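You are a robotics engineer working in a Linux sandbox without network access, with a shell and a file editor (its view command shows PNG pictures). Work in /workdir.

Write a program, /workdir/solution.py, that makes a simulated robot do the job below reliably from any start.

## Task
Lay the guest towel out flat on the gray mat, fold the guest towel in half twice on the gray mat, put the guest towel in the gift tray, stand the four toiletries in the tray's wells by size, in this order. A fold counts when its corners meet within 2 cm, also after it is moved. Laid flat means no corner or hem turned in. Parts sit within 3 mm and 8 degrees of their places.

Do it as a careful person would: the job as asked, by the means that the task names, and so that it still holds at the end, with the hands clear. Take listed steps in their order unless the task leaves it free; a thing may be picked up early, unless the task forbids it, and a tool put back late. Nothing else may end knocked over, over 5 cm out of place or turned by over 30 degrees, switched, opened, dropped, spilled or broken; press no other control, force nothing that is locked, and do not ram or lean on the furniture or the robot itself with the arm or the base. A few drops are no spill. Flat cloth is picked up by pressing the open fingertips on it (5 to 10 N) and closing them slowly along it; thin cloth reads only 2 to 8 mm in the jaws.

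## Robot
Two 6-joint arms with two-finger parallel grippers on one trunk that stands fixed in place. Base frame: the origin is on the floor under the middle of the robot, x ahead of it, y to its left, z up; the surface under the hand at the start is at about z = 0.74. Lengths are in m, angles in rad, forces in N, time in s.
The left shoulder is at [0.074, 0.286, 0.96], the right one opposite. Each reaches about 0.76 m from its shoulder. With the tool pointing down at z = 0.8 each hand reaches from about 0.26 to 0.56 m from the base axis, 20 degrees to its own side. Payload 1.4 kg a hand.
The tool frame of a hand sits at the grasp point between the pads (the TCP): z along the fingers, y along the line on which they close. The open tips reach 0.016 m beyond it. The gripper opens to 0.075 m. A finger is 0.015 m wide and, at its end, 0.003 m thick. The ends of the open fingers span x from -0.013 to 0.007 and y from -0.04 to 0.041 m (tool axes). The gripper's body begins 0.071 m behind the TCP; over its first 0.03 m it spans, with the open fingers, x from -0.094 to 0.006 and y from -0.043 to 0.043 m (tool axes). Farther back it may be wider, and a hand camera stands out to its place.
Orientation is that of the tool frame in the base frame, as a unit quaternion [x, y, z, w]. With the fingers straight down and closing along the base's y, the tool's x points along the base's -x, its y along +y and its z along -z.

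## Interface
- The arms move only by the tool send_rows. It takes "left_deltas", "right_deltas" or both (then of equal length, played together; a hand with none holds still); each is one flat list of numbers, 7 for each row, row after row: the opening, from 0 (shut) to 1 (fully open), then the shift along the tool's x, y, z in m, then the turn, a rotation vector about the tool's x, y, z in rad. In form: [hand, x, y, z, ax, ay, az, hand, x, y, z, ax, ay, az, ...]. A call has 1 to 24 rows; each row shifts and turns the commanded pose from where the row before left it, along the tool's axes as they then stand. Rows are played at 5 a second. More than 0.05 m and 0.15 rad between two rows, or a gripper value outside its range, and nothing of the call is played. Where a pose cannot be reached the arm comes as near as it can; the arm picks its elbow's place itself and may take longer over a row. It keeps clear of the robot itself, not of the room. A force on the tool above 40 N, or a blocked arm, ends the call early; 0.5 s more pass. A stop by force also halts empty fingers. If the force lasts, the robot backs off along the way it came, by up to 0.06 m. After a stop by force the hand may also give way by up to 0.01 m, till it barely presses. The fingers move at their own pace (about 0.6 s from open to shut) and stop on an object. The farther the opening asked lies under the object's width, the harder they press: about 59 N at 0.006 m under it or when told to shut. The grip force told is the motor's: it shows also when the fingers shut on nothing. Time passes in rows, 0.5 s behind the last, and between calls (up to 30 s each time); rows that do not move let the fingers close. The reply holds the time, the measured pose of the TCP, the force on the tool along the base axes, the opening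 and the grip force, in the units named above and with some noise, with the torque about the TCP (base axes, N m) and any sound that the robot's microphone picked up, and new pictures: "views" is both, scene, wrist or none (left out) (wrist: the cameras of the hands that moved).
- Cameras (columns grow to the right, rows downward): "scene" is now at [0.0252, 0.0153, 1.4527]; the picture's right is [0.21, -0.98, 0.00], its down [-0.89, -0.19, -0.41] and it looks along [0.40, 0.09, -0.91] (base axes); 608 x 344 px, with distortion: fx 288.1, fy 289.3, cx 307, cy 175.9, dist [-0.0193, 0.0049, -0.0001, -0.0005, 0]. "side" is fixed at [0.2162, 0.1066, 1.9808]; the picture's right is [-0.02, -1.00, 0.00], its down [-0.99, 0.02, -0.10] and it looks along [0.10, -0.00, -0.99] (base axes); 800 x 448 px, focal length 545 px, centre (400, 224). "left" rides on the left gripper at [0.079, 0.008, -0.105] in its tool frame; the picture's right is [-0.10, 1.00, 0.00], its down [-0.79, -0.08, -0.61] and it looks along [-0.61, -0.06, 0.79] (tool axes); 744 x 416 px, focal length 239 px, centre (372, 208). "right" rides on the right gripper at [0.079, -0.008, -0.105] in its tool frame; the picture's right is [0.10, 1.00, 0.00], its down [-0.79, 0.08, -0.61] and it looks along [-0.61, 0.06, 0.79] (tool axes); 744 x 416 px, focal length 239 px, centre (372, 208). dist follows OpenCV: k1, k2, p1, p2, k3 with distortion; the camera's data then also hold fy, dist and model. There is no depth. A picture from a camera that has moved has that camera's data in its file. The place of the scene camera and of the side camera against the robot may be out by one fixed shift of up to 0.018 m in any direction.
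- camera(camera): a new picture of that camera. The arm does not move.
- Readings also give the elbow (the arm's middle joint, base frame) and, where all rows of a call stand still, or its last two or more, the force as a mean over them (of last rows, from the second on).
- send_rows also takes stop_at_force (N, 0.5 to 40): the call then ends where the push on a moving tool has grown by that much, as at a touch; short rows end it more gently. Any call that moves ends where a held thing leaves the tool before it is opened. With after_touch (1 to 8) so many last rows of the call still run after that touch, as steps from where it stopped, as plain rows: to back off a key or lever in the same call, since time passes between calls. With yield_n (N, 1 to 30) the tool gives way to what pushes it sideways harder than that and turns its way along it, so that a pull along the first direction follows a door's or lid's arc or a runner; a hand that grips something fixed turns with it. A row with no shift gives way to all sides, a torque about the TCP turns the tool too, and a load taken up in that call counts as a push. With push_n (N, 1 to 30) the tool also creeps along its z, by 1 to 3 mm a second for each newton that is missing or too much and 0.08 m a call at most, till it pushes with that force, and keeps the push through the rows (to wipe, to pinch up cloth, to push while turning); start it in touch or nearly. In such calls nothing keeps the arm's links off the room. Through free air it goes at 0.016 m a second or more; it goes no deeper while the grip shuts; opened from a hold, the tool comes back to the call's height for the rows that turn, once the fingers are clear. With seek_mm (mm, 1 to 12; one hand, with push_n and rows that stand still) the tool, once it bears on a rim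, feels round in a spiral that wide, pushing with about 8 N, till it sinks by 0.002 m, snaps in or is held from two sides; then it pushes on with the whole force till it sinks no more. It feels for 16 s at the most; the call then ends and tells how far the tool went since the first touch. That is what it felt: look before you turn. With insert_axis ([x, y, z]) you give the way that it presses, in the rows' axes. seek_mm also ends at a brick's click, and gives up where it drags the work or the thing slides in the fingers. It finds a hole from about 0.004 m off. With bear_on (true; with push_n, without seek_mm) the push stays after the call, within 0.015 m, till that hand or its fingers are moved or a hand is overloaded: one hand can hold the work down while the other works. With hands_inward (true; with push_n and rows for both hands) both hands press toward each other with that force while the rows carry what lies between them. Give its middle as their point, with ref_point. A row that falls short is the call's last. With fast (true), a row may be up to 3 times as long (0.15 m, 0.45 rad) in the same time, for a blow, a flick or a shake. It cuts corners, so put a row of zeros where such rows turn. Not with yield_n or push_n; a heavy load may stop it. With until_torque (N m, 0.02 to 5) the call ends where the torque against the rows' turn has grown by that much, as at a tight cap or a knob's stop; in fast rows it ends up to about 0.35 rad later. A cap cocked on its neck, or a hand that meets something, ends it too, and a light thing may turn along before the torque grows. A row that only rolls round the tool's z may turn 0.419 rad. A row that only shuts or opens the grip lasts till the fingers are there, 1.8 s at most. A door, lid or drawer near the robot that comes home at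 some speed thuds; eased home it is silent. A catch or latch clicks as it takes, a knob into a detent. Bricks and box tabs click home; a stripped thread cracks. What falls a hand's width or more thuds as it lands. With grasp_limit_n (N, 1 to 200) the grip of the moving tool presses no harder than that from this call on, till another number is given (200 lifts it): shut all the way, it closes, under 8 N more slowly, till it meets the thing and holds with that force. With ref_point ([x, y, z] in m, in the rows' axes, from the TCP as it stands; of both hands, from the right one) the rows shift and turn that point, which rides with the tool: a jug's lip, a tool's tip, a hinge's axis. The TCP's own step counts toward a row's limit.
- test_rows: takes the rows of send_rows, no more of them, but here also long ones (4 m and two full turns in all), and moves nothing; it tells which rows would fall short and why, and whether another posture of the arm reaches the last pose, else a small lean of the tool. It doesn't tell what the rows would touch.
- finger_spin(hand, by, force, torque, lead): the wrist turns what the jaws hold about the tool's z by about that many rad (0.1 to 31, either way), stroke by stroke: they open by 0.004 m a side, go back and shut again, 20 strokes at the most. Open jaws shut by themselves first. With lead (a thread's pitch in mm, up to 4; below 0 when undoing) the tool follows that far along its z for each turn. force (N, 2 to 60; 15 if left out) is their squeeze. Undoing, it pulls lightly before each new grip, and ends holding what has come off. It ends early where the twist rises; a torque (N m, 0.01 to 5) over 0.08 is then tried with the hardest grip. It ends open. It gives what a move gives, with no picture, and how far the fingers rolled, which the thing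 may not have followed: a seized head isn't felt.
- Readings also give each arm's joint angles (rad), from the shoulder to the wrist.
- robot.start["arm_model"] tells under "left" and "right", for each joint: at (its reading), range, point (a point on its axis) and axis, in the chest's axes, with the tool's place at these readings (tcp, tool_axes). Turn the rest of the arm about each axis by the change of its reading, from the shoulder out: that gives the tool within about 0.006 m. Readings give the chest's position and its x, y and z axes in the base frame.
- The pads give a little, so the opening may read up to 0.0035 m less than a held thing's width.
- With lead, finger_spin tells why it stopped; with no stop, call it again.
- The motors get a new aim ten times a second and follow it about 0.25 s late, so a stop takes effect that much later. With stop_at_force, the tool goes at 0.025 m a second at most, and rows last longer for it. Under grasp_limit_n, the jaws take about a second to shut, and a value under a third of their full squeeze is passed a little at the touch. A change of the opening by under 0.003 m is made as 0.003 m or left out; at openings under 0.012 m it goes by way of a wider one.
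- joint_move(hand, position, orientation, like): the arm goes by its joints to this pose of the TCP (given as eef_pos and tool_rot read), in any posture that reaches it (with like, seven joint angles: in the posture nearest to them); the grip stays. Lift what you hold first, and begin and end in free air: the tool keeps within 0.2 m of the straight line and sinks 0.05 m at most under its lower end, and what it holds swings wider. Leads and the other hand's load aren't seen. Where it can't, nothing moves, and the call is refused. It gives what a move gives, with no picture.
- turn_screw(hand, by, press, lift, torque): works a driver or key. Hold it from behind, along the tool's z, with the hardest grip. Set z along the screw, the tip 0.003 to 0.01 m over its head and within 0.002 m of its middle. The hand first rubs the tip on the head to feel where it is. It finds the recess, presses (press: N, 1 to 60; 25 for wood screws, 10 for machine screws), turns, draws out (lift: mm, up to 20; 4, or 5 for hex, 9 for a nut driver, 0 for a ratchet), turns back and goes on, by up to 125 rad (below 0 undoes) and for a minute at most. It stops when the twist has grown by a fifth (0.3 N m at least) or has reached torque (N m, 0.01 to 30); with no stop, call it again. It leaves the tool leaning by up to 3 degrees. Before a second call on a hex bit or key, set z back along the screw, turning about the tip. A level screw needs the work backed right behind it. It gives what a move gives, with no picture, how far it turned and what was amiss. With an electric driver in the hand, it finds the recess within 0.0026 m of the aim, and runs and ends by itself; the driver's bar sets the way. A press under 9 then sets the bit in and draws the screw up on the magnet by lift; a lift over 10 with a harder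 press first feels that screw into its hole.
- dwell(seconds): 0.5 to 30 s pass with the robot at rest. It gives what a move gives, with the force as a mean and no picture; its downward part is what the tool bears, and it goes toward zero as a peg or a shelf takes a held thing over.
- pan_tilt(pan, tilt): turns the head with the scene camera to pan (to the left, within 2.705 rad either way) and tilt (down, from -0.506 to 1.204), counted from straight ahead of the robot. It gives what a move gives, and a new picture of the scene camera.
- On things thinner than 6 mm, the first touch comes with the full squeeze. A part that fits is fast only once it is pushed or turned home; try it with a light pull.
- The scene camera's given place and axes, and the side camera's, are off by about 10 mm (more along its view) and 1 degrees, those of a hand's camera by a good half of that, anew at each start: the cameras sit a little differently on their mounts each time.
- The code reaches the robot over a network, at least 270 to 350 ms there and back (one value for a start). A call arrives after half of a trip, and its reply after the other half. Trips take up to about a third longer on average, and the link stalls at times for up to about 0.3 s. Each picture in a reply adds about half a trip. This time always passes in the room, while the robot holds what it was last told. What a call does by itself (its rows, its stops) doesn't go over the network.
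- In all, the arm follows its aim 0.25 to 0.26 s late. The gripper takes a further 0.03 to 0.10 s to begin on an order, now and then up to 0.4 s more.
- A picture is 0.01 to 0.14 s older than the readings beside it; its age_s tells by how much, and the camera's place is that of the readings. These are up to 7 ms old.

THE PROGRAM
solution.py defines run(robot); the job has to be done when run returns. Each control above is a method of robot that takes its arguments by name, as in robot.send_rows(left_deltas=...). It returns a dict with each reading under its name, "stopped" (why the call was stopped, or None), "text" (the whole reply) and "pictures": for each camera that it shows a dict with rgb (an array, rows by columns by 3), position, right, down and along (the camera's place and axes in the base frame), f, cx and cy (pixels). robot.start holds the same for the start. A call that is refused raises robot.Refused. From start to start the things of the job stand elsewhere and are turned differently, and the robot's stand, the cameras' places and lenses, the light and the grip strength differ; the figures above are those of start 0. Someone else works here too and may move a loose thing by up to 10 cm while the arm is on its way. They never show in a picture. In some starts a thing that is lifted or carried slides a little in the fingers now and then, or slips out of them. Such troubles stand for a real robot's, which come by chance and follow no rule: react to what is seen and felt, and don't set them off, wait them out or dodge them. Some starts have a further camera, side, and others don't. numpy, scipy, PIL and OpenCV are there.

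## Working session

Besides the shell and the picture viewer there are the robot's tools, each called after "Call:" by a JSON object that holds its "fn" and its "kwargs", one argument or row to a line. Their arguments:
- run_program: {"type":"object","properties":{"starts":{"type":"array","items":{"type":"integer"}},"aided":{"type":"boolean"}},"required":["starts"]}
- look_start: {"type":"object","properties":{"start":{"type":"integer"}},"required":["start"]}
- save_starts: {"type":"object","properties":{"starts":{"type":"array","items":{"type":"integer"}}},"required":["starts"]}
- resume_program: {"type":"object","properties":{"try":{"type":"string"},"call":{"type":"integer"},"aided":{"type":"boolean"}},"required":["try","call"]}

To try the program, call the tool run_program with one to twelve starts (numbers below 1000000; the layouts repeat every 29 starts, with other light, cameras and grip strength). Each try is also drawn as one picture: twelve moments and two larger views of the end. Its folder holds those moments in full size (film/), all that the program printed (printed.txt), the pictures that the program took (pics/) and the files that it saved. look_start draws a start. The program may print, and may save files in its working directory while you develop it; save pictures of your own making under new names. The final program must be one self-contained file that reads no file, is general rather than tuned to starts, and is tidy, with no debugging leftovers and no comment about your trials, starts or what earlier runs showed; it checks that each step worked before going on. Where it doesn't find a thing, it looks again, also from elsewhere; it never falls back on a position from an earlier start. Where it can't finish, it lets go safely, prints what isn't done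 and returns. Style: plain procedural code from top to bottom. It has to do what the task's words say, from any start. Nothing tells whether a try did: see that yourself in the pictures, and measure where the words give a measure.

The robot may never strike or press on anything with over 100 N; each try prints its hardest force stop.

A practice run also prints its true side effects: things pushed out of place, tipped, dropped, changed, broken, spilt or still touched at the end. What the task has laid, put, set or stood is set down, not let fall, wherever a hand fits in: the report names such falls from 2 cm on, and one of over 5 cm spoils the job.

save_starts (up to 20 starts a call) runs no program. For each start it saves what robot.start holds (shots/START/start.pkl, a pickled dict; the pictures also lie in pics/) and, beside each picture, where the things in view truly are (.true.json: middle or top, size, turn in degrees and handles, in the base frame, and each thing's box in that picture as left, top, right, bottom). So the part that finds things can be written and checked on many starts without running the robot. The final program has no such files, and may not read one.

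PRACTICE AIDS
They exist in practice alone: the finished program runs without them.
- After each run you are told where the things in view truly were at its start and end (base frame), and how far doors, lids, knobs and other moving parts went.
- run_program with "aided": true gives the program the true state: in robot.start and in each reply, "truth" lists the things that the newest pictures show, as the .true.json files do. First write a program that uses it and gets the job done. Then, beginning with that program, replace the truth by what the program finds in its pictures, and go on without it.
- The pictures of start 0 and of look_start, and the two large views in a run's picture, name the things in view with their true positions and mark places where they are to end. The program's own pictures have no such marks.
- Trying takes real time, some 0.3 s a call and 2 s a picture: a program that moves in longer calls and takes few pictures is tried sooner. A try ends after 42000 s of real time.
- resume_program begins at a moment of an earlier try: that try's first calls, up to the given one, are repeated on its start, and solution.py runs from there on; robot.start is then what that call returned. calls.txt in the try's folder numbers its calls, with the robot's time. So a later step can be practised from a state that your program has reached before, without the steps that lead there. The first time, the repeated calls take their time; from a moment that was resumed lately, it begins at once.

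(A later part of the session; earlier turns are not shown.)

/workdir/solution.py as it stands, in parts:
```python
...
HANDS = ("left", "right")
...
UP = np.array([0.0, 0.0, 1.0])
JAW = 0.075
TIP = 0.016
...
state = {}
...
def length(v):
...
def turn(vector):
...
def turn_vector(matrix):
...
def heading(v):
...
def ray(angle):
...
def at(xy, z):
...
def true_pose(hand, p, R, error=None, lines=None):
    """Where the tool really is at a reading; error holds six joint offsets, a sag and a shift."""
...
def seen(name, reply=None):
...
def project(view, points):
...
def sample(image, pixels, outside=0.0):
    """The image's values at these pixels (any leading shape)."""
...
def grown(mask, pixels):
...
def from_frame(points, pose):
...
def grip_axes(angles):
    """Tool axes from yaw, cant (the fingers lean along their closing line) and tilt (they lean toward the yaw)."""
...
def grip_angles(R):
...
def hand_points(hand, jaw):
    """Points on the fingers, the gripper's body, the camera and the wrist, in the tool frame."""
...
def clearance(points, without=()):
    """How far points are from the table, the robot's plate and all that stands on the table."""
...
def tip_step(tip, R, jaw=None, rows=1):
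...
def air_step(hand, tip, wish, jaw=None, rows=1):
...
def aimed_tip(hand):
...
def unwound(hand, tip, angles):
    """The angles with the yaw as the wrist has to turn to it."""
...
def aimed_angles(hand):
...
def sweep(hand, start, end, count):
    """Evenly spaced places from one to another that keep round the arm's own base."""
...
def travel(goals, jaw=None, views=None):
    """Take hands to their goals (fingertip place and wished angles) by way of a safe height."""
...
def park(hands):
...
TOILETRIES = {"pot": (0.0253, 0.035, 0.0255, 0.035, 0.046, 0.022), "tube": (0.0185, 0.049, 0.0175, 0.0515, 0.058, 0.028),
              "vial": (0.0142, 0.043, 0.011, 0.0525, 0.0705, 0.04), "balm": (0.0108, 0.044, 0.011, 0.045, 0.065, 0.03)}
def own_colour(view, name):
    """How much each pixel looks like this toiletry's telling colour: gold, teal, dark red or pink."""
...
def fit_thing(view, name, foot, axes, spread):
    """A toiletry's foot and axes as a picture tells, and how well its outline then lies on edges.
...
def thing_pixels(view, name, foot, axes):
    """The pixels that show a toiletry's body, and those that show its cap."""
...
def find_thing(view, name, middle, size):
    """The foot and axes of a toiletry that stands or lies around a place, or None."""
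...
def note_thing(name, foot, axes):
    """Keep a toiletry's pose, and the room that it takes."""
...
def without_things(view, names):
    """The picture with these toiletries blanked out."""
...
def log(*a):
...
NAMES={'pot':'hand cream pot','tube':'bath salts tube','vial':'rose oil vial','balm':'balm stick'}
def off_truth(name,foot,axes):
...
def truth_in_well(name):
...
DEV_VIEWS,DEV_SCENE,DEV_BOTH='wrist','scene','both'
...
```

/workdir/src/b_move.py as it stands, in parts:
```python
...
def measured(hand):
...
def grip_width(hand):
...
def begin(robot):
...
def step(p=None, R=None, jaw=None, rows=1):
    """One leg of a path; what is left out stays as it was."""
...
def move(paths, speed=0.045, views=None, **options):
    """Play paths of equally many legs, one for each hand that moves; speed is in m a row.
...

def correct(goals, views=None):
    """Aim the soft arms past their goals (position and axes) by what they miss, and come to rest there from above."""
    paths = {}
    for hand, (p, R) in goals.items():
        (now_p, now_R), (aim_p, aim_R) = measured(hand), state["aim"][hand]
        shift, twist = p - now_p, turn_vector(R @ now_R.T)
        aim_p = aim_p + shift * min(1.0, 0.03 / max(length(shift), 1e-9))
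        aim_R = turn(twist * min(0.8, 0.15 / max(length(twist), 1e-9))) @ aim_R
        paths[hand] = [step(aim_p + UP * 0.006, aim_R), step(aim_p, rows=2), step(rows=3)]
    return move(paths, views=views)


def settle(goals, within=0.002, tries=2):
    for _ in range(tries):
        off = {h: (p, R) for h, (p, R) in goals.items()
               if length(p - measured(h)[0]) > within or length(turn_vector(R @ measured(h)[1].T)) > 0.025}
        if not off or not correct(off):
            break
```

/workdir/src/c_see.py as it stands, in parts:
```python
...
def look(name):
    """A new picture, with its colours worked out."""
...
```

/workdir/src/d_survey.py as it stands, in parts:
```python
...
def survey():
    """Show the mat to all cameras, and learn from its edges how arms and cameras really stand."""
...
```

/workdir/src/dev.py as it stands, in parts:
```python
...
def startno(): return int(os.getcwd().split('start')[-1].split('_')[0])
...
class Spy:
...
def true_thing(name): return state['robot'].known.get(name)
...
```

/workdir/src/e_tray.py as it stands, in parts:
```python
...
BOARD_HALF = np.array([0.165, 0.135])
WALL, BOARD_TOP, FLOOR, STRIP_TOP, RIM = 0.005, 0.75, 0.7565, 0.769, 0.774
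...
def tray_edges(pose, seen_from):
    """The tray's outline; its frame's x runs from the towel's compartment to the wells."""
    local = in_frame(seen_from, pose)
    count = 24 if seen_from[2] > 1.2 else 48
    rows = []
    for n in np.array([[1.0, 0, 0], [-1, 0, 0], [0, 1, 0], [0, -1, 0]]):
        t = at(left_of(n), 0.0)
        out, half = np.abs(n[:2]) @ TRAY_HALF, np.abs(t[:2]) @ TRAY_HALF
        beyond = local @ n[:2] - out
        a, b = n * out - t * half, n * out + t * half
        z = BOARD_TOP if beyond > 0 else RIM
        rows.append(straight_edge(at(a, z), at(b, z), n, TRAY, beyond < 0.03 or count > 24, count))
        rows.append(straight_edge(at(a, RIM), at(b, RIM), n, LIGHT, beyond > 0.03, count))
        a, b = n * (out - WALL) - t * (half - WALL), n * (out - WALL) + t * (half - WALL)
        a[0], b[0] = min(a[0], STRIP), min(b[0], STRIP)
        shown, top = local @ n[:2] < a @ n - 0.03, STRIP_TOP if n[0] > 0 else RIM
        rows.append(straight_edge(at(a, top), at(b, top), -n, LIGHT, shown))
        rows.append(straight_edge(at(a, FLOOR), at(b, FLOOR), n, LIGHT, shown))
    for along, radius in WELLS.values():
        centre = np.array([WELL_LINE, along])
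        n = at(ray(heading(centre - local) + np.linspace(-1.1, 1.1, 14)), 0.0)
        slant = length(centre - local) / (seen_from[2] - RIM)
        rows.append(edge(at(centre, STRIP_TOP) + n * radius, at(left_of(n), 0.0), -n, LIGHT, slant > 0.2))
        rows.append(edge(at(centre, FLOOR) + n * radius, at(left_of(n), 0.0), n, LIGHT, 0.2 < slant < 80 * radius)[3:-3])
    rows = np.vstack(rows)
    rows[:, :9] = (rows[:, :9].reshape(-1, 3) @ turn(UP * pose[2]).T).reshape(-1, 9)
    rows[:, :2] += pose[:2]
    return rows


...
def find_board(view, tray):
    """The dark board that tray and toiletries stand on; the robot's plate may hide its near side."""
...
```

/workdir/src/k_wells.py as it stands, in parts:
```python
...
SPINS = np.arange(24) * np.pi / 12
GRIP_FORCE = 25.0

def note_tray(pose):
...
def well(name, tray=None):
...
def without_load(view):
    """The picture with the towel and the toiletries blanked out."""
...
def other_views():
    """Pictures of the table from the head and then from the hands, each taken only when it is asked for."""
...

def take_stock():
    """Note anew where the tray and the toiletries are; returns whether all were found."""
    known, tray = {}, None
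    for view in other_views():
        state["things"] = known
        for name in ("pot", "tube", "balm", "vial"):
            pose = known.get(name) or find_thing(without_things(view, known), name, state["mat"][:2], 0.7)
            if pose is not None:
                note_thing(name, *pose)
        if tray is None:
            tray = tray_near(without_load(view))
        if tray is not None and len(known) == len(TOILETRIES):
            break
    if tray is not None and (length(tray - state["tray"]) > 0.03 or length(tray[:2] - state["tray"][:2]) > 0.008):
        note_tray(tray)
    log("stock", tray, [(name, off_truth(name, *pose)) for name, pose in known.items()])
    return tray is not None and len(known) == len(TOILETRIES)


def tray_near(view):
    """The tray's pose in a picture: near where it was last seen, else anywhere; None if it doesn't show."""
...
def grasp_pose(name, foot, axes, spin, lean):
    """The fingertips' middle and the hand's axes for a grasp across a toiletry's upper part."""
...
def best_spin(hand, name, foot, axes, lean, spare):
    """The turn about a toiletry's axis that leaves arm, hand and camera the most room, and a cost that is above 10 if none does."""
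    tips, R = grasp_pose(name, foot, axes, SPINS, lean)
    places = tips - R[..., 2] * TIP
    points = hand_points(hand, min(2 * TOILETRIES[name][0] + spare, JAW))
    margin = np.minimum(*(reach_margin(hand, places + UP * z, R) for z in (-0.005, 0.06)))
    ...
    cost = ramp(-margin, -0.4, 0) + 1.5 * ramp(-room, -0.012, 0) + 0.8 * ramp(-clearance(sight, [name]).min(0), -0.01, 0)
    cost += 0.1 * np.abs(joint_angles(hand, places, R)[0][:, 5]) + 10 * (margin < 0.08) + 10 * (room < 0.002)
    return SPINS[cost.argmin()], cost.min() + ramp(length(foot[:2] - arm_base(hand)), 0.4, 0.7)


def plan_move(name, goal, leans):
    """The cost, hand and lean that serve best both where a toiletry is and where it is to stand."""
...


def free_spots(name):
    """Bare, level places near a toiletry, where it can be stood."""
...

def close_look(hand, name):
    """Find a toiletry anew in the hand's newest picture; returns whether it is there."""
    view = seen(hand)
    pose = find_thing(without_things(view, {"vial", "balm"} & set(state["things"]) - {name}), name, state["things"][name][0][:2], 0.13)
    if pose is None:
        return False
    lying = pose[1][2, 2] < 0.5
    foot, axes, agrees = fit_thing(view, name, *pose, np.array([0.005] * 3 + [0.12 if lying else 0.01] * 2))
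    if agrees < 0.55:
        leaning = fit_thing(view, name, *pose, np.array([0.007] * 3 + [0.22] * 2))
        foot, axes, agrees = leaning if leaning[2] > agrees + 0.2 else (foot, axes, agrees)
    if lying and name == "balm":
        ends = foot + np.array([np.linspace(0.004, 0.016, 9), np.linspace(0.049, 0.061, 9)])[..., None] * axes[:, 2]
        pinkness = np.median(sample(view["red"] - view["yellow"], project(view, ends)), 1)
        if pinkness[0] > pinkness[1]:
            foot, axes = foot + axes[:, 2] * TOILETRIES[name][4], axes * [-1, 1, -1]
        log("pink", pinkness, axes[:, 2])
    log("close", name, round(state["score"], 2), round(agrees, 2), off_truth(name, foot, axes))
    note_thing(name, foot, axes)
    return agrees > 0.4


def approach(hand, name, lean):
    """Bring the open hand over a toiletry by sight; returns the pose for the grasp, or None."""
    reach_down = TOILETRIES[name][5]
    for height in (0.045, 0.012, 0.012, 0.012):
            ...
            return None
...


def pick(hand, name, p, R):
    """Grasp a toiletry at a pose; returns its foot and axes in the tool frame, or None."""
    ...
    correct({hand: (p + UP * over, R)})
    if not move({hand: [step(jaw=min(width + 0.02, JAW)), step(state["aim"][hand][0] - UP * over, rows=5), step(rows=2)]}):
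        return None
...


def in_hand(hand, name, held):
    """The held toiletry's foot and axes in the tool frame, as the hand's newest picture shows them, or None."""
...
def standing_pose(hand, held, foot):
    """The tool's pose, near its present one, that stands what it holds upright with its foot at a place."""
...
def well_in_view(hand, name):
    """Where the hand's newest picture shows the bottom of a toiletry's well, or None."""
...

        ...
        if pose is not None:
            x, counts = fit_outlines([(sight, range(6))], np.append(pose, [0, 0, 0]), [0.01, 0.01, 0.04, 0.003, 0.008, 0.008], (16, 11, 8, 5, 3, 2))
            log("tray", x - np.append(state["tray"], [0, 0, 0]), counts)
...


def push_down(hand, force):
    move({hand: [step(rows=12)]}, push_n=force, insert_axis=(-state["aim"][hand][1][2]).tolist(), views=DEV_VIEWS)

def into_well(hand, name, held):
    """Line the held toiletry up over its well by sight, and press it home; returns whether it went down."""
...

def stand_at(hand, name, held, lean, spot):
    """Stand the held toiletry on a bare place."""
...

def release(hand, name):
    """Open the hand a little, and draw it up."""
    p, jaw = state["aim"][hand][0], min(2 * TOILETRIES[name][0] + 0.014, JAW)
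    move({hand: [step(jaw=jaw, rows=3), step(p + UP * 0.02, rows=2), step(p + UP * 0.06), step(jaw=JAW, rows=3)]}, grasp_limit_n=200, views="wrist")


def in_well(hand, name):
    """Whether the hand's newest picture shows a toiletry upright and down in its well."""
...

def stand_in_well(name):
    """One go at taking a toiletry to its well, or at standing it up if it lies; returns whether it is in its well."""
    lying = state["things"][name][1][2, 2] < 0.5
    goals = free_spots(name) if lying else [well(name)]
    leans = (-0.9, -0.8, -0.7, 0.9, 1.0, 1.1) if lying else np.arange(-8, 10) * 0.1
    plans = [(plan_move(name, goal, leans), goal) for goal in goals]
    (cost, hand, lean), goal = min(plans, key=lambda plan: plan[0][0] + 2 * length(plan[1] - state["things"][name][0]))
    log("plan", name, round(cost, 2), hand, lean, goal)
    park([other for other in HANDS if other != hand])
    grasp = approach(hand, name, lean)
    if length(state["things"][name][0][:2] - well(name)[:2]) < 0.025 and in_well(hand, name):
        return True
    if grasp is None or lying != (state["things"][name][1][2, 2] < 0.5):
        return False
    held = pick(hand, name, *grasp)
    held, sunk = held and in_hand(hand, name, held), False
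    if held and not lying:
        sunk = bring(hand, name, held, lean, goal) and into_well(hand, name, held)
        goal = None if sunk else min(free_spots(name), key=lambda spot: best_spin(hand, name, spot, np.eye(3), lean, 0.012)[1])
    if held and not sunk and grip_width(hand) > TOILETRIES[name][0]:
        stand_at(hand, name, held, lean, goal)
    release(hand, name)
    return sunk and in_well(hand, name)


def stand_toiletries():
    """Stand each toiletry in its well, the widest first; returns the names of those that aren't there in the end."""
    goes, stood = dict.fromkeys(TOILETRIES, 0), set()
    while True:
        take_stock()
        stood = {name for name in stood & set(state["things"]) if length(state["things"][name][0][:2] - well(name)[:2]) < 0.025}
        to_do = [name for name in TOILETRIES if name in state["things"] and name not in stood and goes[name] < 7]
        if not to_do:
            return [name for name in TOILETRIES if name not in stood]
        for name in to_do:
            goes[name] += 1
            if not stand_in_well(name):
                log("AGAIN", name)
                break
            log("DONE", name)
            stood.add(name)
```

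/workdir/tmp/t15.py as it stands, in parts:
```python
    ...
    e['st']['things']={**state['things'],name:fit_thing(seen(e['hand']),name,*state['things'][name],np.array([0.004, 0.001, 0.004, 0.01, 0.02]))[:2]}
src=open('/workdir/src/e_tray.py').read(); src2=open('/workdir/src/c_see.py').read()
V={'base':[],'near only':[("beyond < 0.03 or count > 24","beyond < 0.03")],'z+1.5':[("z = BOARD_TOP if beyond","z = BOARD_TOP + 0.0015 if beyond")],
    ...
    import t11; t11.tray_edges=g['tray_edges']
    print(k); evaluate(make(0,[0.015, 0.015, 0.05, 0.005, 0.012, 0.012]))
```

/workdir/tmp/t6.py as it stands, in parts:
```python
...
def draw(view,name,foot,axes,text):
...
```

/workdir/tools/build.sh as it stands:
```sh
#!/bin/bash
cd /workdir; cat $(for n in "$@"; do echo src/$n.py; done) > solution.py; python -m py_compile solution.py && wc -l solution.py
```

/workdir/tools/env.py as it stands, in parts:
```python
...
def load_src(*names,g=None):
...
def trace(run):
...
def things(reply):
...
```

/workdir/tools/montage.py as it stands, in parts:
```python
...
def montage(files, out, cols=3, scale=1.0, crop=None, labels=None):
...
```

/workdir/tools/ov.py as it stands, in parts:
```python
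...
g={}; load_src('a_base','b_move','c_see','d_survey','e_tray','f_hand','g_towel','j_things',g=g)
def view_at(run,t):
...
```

```bash
cd /workdir; python - <<'E'
s=open('src/e_tray.py').read()
s=s.replace("z = BOARD_TOP if beyond","z = BOARD_TOP + 0.001 if beyond").replace("LIGHT, beyond > 0.03, count","LIGHT, beyond > 0.012, count")
open('src/e_tray.py','w').write(s)

s=open('src/b_move.py').read()
old=s[s.index("def correct("):s.index("def settle(")]
new='''def correct(goals, views=None, gain=1.0):
    """Aim the soft arms past their goals (position and axes) by what they miss.

    Each joint comes to rest from the same side every time, so that its friction repeats."""
    paths = {}
    for hand, (p, R) in goals.items():
        (now_p, now_R), (aim_p, aim_R) = measured(hand), state["aim"][hand]
        shift, twist = p - now_p, turn_vector(R @ now_R.T)
        aim_p = aim_p + shift * min(gain, 0.04 / max(length(shift), 1e-9))
        aim_R = turn(twist * min(0.8 * gain, 0.15 / max(length(twist), 1e-9))) @ aim_R
        back = true_pose(hand, aim_p, aim_R, np.array([1, -1, -1, 1, -1, 1, 0, 0, 0, 0]) * 0.012)
        paths[hand] = [step(*back, rows=2), step(), step(aim_p, aim_R, rows=2), step(rows=3)]
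    return move(paths, views=views)


'''
s=s.replace(old,new); open('src/b_move.py','w').write(s)

s=open('src/k_wells.py').read()
def swap(name,new):
    global s
    a=s.index(f"def {name}("); b=s.find("\n\n\ndef ",a); b=len(s)-1 if b<0 else b
    s=s[:a]+new.strip('\n')+s[b:]
s=s.replace("GRIP_FORCE = 25.0","GRIP_FORCE = 40.0\nNUDGES = np.array([[0, 0], [1, 0], [-1, 0], [0, 1], [0, -1]]) * 0.002")
swap("take_stock",'''
def shows(view, name, foot, axes):
    """Whether a picture has a toiletry's colour where it would be at this pose."""
    body, cap = thing_pixels(view, name, foot, axes)
    return own_colour(view, name)[grown(body | cap, 2)].sum() > 0.25 * (cap if name == "pot" else body).sum() > 1


def take_stock(stood):
    """Note anew where the tray and the toiletries are; returns those of the stood ones that are still in their wells."""
    known, tray = {}, None
    for view in other_views():
        if tray is None:
            tray = tray_near(without_load(view))
            if tray is not None and (length(tray - state["tray"]) > 0.03 or length(tray[:2] - state["tray"][:2]) > 0.008):
                note_tray(tray)
        for name in [name for name in ("pot", "tube", "balm", "vial") if name not in known]:
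            pose = (well(name), np.eye(3)) if name in stood else state["things"].get(name)
            if pose is None or not shows(view, name, *pose):
                pose = find_thing(without_things(view, known), name, state["mat"][:2], 0.7)
            if pose is not None:
                known[name] = pose
                note_thing(name, *pose)
        if tray is not None and len(known) == len(TOILETRIES):
            break
    state["things"] = known
    log("stock", tray, [(name, off_truth(name, *pose)) for name, pose in known.items()])
    return {name for name in stood if name in known and length(known[name][0][:2] - well(name)[:2]) < 0.02}
''')
s=s.replace("10 * (room < 0.002)","10 * (room < -0.002)")
swap("plan_move",'''
def plan_move(name):
    """The hand and its lean that serve best to take a toiletry to its well, or to a bare place if it lies, and that place."""
    foot, axes = state["things"][name]
    lying = axes[2, 2] < 0.5
    plans = []
    for hand in HANDS:
        for lean in (-0.9, -0.8, 0.8, 0.9, 1.0, 1.1) if lying else np.arange(-8, 10) * 0.1:
            cost = best_spin(hand, name, foot, axes, lean, 0.018)[1] + abs(lean - 0.1) + 3 * (lying and lean < 0)
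            plans += [(cost + best_spin(hand, name, goal, np.eye(3), lean, 0.012)[1] + 2 * length(goal - foot), hand, lean, goal)
                      for goal in (free_spots(name) if lying else [well(name)])]
    plan = min(plans, key=lambda plan: plan[0])
    log("plan", name, plan)
    return plan[1:]
''')
swap("close_look",'''
def close_look(hand, name):
    """Find a toiletry anew in the hand's newest picture; returns whether it is there."""
    view = seen(hand)
    others = {"vial", "balm"} & set(state["things"]) - {name}
    found = find_thing(without_things(view, others), name, state["things"][name][0][:2], 0.13)
    guesses = [pose for pose in (found, state["things"][name]) if pose is not None and shows(view, name, *pose)]
    if not guesses:
        return False
    foot, axes, agrees = max((fit_thing(view, name, *pose, np.array([0.005] * 3 + [0.12 if pose[1][2, 2] < 0.5 else 0.01] * 2))
                              for pose in guesses), key=lambda fit: fit[2])
    if agrees < 0.55:
        leaning = fit_thing(view, name, *guesses[0], np.array([0.007] * 3 + [0.22] * 2))
        foot, axes, agrees = leaning if leaning[2] > agrees + 0.2 else (foot, axes, agrees)
    if axes[2, 2] < 0.5 and name == "balm":
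        ends = foot + np.array([np.linspace(0.004, 0.016, 9), np.linspace(0.049, 0.061, 9)])[..., None] * axes[:, 2]
        pinkness = np.median(sample(view["red"] - view["yellow"], project(view, ends)), 1)
        if pinkness[0] > pinkness[1]:
            foot, axes = foot + axes[:, 2] * TOILETRIES[name][4], axes * [-1, 1, -1]
        log("pink", pinkness, axes[:, 2])
    log("close", name, round(state["score"], 2), len(guesses), round(agrees, 2), off_truth(name, foot, axes))
    if agrees > 0.4:
        note_thing(name, foot, axes)
    return agrees > 0.4
''')
swap("approach",'''
def approach(name):
    """Bring an open hand over a toiletry by sight; returns the hand, where it is to go and the pose for the grasp, or None."""
    plan = None
    for _ in range(6):
        before, height = state["things"][name], 0.012 if plan else 0.045
        hand, lean, goal = plan = plan or plan_move(name)
        tip, R = grasp_pose(name, *before, best_spin(hand, name, *before, lean, 0.018)[0], lean)
        park([other for other in HANDS if other != hand])
        there = travel({hand: (tip + UP * (TOILETRIES[name][5] + height), grip_angles(R))}, JAW, "wrist")
        if not there or not close_look(hand, name):
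            return None
        foot, axes = state["things"][name]
        moved = length(foot - before[0]) + 0.03 * length(axes[:, 2] - before[1][:, 2])
        if moved > 0.03 or best_spin(hand, name, foot, axes, lean, 0.018)[1] > 10:
            plan = None
        elif height < 0.02 and moved < 0.014:
            return hand, goal, tip_step(*grasp_pose(name, foot, axes, heading(-(axes.T @ R)[:, 0]), lean))[:2]
    return None
''')
s=s.replace("jaw=min(width + 0.02, JAW)","jaw=min(width + 0.018, JAW)")
swap("bring",'''
def held_lean(held):
    return np.arctan2(-held[1][0, 2], -held[1][2, 2])


def bring(hand, name, held, goal):
    """Lift a held toiletry and carry it, with room under it to slide a little in the fingers, until it hangs over a place."""
    lean = held_lean(held)
    R = grip_axes([best_spin(hand, name, goal, np.eye(3), lean, 0.012)[0], 0.0, lean])
    tip = goal + UP * 0.045 + R @ (UP * TIP - held[0])
    ring = held[0] + at(ray(SPINS[::2]) * TOILETRIES[name][0], 0.0) @ held[1].T
    points = np.vstack([ring, ring - held[1][:, 2] * 0.022, hand_points(hand, 2 * TOILETRIES[name][0])])
    start, first, last = aimed_tip(hand) + UP * 0.03, aimed_angles(hand), unwound(hand, tip, grip_angles(R))
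    count = 4 + int(max(length(tip - start) / 0.025, length(last - first) / 0.15))
    places, angles = sweep(hand, start, tip, count), np.linspace(first, last, count + 1)
    lifts = np.arange(16) * 0.008
    needed = []
    for place, wish in zip(places, angles):
        p, R = air_step(hand, place, wish)[:2]
        around = p + points @ R.T + np.array([[0, 0, 0], [1, 1, 0], [1, -1, 0], [-1, 1, 0], [-1, -1, 0]])[:, None] * 0.004
        free = clearance(around + lifts[:, None, None, None] * UP, [name]).min((1, 2)) > 0.006
        needed.append(lifts[free.argmax() if free.any() else -1])
    places[:, 2] += ndimage.maximum_filter1d(needed, 5)
    log("bring", places[:, 2].max(), count)
    path = [tip_step(start, state["aim"][hand][1], rows=2)] + [air_step(hand, place, wish) for place, wish in zip(places, angles)]
    return move({hand: path + [air_step(hand, tip, last, rows=2), step(rows=3)]}, 0.04, "wrist")
''')
s=s.replace("[0.01, 0.01, 0.04, 0.003, 0.008, 0.008]","[0.015, 0.015, 0.05, 0.005, 0.012, 0.012]")
swap("into_well",'''
def set_upright(hand, name, held, spot=None):
    """Carry the held toiletry to its well, or to a bare spot, line it up by sight and press it down; returns whether it is down."""
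    misses, pushes = 0, 0
    if not bring(hand, name, held, well(name) if spot is None else spot):
        return False
    for _ in range(20):
        held = in_hand(hand, name, held)
        bottom = held and (well_in_view(hand, name) if spot is None else spot)
        if bottom is None or pushes == len(NUDGES):
            return False
        p, R = measured(hand)
        foot, tilt = p + R @ held[0], np.arccos(min((R @ held[1])[2, 2], 1))
        off = foot - bottom - at(from_frame(NUDGES[pushes], np.array([0, 0, heading(R[:, 0])])), STRIP_TOP - FLOOR + 0.006)
        slack = (0.001 if spot is None else 0.004) + 0.0004 * misses
        log("well", off, round(tilt, 2), truth_in_well(name))
        misses += 1
        if length(off[:2]) > 0.025 or tilt > 0.25:
            bring(hand, name, held, bottom)
        elif length(off[:2]) > slack or abs(off[2]) > slack + 0.003 or tilt > 0.035 + 0.004 * misses:
            correct({hand: standing_pose(hand, held, foot - off)}, "wrist", 1.0 if misses < 4 else 0.6)
        else:
            move({hand: [step(rows=12)]}, push_n=6.0, insert_axis=(-state["aim"][hand][1][2]).tolist(), views=DEV_VIEWS)
            p, R = measured(hand)
            log("sunk", p + R @ held[0] - bottom, state["reply"][hand + "_ft_force"], truth_in_well(name))
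            if spot is not None or (p + R @ held[0] - bottom)[2] < 0.005:
                return True
            p = state["aim"][hand][0]
            move({hand: [step(p + UP * 0.022, rows=2), step(p + UP * 0.012, rows=2), step(rows=3)]}, views="wrist")
            misses, pushes = 0, pushes + 1
    return False
''')
a=s.index("def push_down("); s=s[:a]+s[s.index("def set_upright("):]
a=s.index("def stand_at("); s=s[:a]+s[s.index("def release("):]
swap("release",'''
def release(hand, name):
    """Open the hand a little, and draw it up."""
    p, jaw = state["aim"][hand][0], min(2 * TOILETRIES[name][0] + 0.014, JAW)
    path = [step(jaw=jaw, rows=3), step(rows=2), step(p + UP * 0.02, rows=2), step(p + UP * 0.06), step(jaw=JAW, rows=3)]
    move({hand: path}, grasp_limit_n=200, views="wrist")
''')
swap("stand_in_well",'''
def stand_in_well(name):
    """One go at taking a toiletry to its well, or at standing it up if it lies; returns whether it is in its well."""
    plan = approach(name)
    if plan is None:
        return False
    hand, goal, grasp = plan
    if length(state["things"][name][0][:2] - well(name)[:2]) < 0.02 and in_well(hand, name):
        return True
    spot = goal if state["things"][name][1][2, 2] < 0.5 else None
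    held = pick(hand, name, *grasp)
    held = held and in_hand(hand, name, held)
    down = held and set_upright(hand, name, held, spot)
    if not down and grip_width(hand) > TOILETRIES[name][0]:
        held = held and in_hand(hand, name, held)
        if held:
            spot = min(free_spots(name), key=lambda spot: best_spin(hand, name, spot, np.eye(3), held_lean(held), 0.012)[1])
        if not held or not set_upright(hand, name, held, spot):
            move({hand: [step(rows=24)]}, push_n=3.0, insert_axis=(-state["aim"][hand][1][2]).tolist())
    release(hand, name)
    if down and spot is None and in_well(hand, name):
        return True
    close_look(hand, name)
    return False
''')
swap("stand_toiletries",'''
def stand_toiletries():
    """Stand each toiletry in its well, the widest first; returns the names of those that aren't there in the end."""
    goes, stood = dict.fromkeys(TOILETRIES, 0), set()
    while True:
        stood = take_stock(stood)
        to_do = [name for name in TOILETRIES if name in state["things"] and name not in stood and goes[name] < 6]
        if not to_do:
            return [name for name in TOILETRIES if name not in stood]
        for name in to_do:
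            goes[name] += 1
            if not stand_in_well(name):
                log("AGAIN", name)
                break
            log("DONE", name)
            stood.add(name)
''')
open('src/k_wells.py','w').write(s)
E
cat > tools/undef.py <<'E'
import ast,builtins
src=open('/workdir/solution.py').read(); t=ast.parse(src)
defined=set(dir(builtins)); funcs=set()
for n in ast.walk(t):
    if isinstance(n,(ast.FunctionDef,ast.ClassDef)): defined.add(n.name); funcs.add(n.name)
    if isinstance(n,ast.Name) and isinstance(n.ctx,ast.Store): defined.add(n.id); n.id.isupper() and funcs.add(n.id)
    if isinstance(n,ast.arg): defined.add(n.arg)
    if isinstance(n,(ast.Import,ast.ImportFrom)):
        for a in n.names: defined.add((a.asname or a.name).split('.')[0])
used={n.id for n in ast.walk(t) if isinstance(n,ast.Name) and isinstance(n.ctx,ast.Load)}
print('undefined',used-defined,'unused',funcs-used)
E
tools/build.sh a_base b_move c_see d_survey e_tray f_hand g_towel j_things k_wells dev x8; python tools/undef.py
cat > tmp/t16.py <<'E'
# re-run close looks and stock checks of a run with current code
import sys; sys.path.insert(0,'/workdir/tmp')
from t6 import *
load_src('k_wells',g=g); g['log']=lambda *a:print('   ',*a); g['off_truth']=lambda name,foot,axes:f"off {np.round((foot+axes[:,2]*TOILETRIES[name][4]/2-known[NAMES[name]]['centre'])*1000,1)} tilt {np.degrees(np.arccos(min(axes[2,2],1))):.0f}/{known[NAMES[name]]['tilt']} {axes[:,2].round(1)}"
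globals().update({k:v for k,v in g.items() if not k.startswith('__')})
for a in sys.argv[1:]:
    n,t,name=a.split(':'); run='022_start'+n; known={}
    for e in trace(run):
        if e['reply'].get('time_s',0)>float(t)+1: break
        known.update(things(e['reply']))
    view,r,e,nxt=view_at(run,float(t)); state['things']=dict(e['st']['things']); state['solids']=dict(e['st']['solids']); state['reply']=r
    print(a,close_look(view['name'],name)); plan_move(name)
E
python tmp/t16.py 83:115:vial 83:188:vial 83:212:vial 83:261:vial 13:269:vial 13:273:vial 54:66:pot 30:22:pot 79:23:pot
```

```text
1528 solution.py
undefined set() unused {'truth_solids', 'unevenness', 'corner_near', 'next_job', 'restore', 'note', '__getattr__', 'tw', 'near_hem', 'towel_outline', 'DEV_SCENE', 'DEV_BOTH', '__init__', 'fingertip', 'play', 'drift', 'SHORT', 'rec'}
    close vial 0.94 2 0.65 off [-3.8 -3.3  3.4] tilt 89/90 [ 0. -1.  0.]
83:115:vial True
    plan vial (np.float64(2.32625868121233), 'right', 1.0, array([ 0.34, -0.15,  0.75]))
    close vial 0.95 2 0.63 off [-4.1 -3.5  3.3] tilt 89/90 [ 0. -1.  0.]
83:188:vial True
    plan vial (np.float64(2.3689728817371014), 'right', 1.0, array([ 0.34, -0.15,  0.75]))
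    close vial 1.16 2 0.79 off [-5.9 -2.3  5. ] tilt 86/90 [ 0.  -1.   0.1]
83:212:vial True
    plan vial (np.float64(2.4254602240804903), 'right', 0.9, array([ 0.32, -0.15,  0.75]))
    close vial 1.16 2 0.78 off [-5.8 -2.2  4.5] tilt 86/90 [ 0.  -1.   0.1]
83:261:vial True
    plan vial (np.float64(2.4253846527902043), 'right', 0.9, array([ 0.32, -0.15,  0.75]))
    close vial 0.96 2 0.75 off [-17.9 -31.6  19.6] tilt 28/90 [-0.2 -0.4  0.9]
13:269:vial True
    plan vial (np.float64(2.1364077296593305), 'right', np.float64(-0.2), array([ 0.4159, -0.1479,  0.7565]))
    close vial 1.03 2 0.7 off [-3.9  5.4 -2.1] tilt 87/90 [0.6 0.8 0.1]
13:273:vial True
    plan vial (np.float64(1.5488169940002816), 'left', 1.0, array([0.24  , 0.11  , 0.7413]))
    close pot 1.24 1 0.45 off [ 4.8 26.9  2.9] tilt 87/0 [ 0.2 -1.   0.1]
54:66:pot True
    plan pot (np.float64(3.011454042984361), 'right', 0.8, array([ 0.28, -0.01,  0.75]))
    close pot 1.07 2 0.88 off [ 4.2 -5.5 -4.2] tilt 22/23 [-0.4 -0.1  0.9]
30:22:pot True
    plan pot (np.float64(1.0643016124148192), 'right', np.float64(0.1), array([ 0.4796, -0.0745,  0.7565]))
    close pot 0.91 2 0.82 off [-2.9 -2.6 -0.9] tilt 18/18 [ 0.  -0.3  1. ]
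79:23:pot True
    plan pot (np.float64(1.665177356927752), 'right', np.float64(0.5), array([ 0.5755, -0.0671,  0.7565]))
```

```bash
cd /workdir; grep -B2 -A1 '^\[66\] close' runs/022_start54/log.txt | cut -c1-200; cat > tmp/t17.py <<'E'
import sys; sys.path.insert(0,'/workdir/tmp')
from t6 import *
view,r,e,nxt=view_at('022_start54',66)
print(e['st']['things']['pot'][0],things(r)['hand cream pot'])
a=draw(view,'pot',*e['st']['things']['pot'],'prior'); b=draw(view,'pot',*nxt['st']['things']['pot'],'fit')
montage([view['rgb'],(np.dstack([own_colour(view,'pot')]*3)*255).astype(np.uint8),a,b],'tmp/o.png',2)
E
python tmp/t17.py
```

```text
[62] pick pot right 0.1 0.7853981633974483 0.01
  #23 t=66.4 real=186 send_rows {'right_deltas': 13, 'fast': True, 'views': 'wrist'} r [0.281, -0.1164, 0.8522] F[-0.9, -0.6, 1.6] w0.0748 g0.0   ['031_right.png']
[66] close pot 1.24 0.46 off [ 4.9 26.9  2.8] tilt 87/0
[66] pick pot right 0.1 5.759586531581287 22.6
[ 0.2824 -0.1122  0.75  ] {'name': 'hand cream pot', 'centre': [0.283, -0.036, 0.774], 'size': [0.051, 0.051, 0.047], 'yaw': -108.0, 'tilt': 0, 'foot_top_z': [0.75, 0.797]}
```

View /workdir/tmp/o.png

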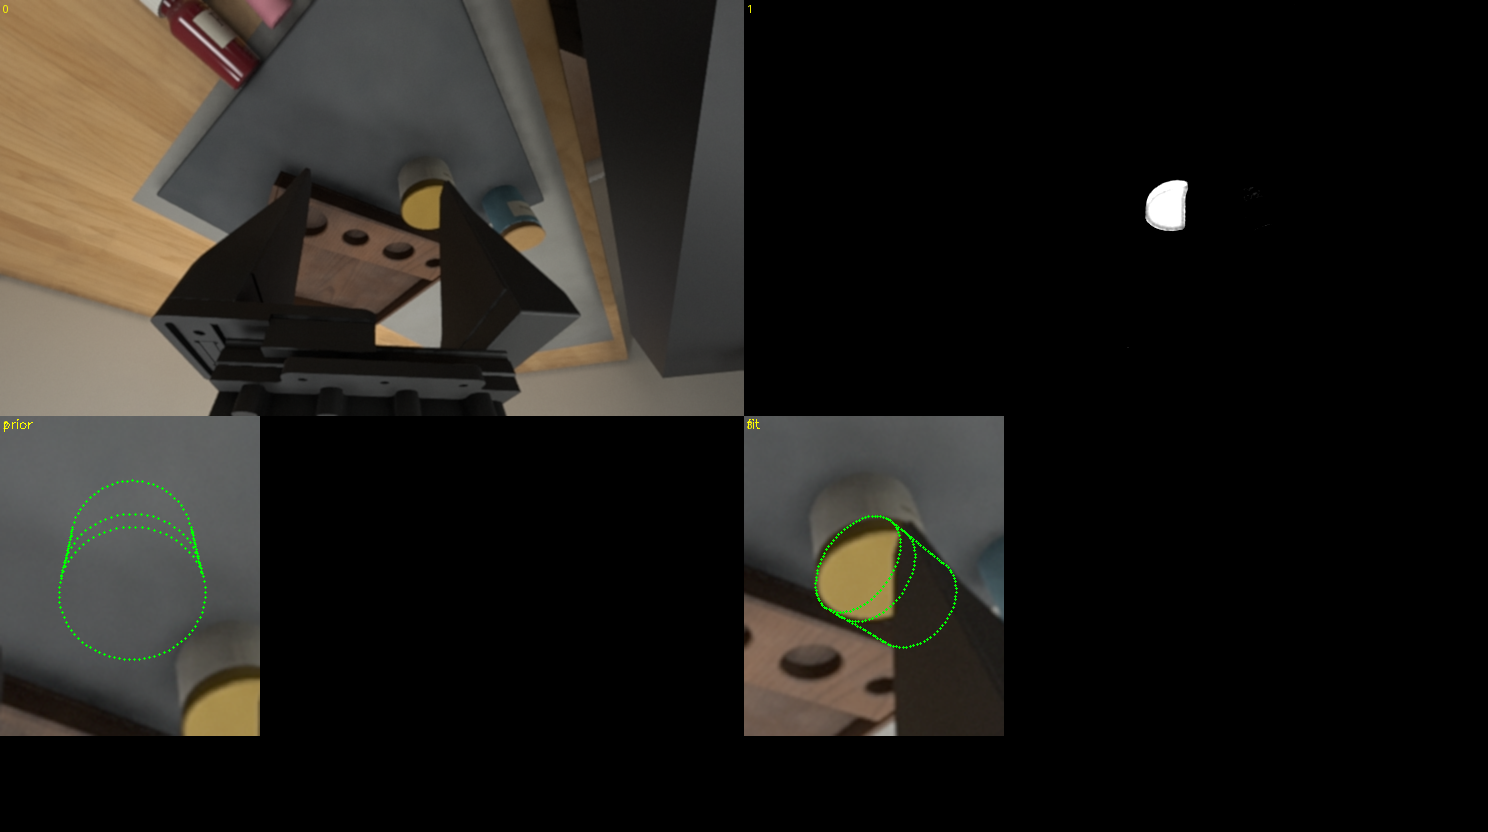

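```bash
cd /workdir; cat > src/x8.py <<'E'

DEV_VIEWS,DEV_SCENE,DEV_BOTH='wrist','scene','both'
_siw=stand_in_well
def stand_in_well(name):
    if state['reply']['time_s']>330: raise TimeoutError
    return _siw(name)
def run(robot):
    n=startno(); robot=Spy(robot); begin(robot)
    ok=survey(); view=look('scene'); note_tray(state['caltray']); board=find_board(view,state['tray'])
    state['solids']['board']=(board,BOARD_HALF,0.0,BOARD_TOP); state['solids']['towel']=None; note_tray(state['tray'])
    log('survey',ok,state['tray'],true_thing('gift tray'))
    try: log('END',stand_toiletries(),[truth_in_well(k) for k in TOILETRIES])
    except TimeoutError: log('END timeout')
E
tools/build.sh a_base b_move c_see d_survey e_tray f_hand g_towel j_things k_wells dev x8; python tools/undef.py
```

```text
1533 solution.py
undefined set() unused {'tw', 'towel_outline', 'corner_near', 'restore', 'fingertip', 'rec', 'unevenness', 'drift', 'near_hem', '__getattr__', 'DEV_BOTH', 'play', 'SHORT', 'truth_solids', '__init__', 'note', 'DEV_SCENE', 'next_job'}
```

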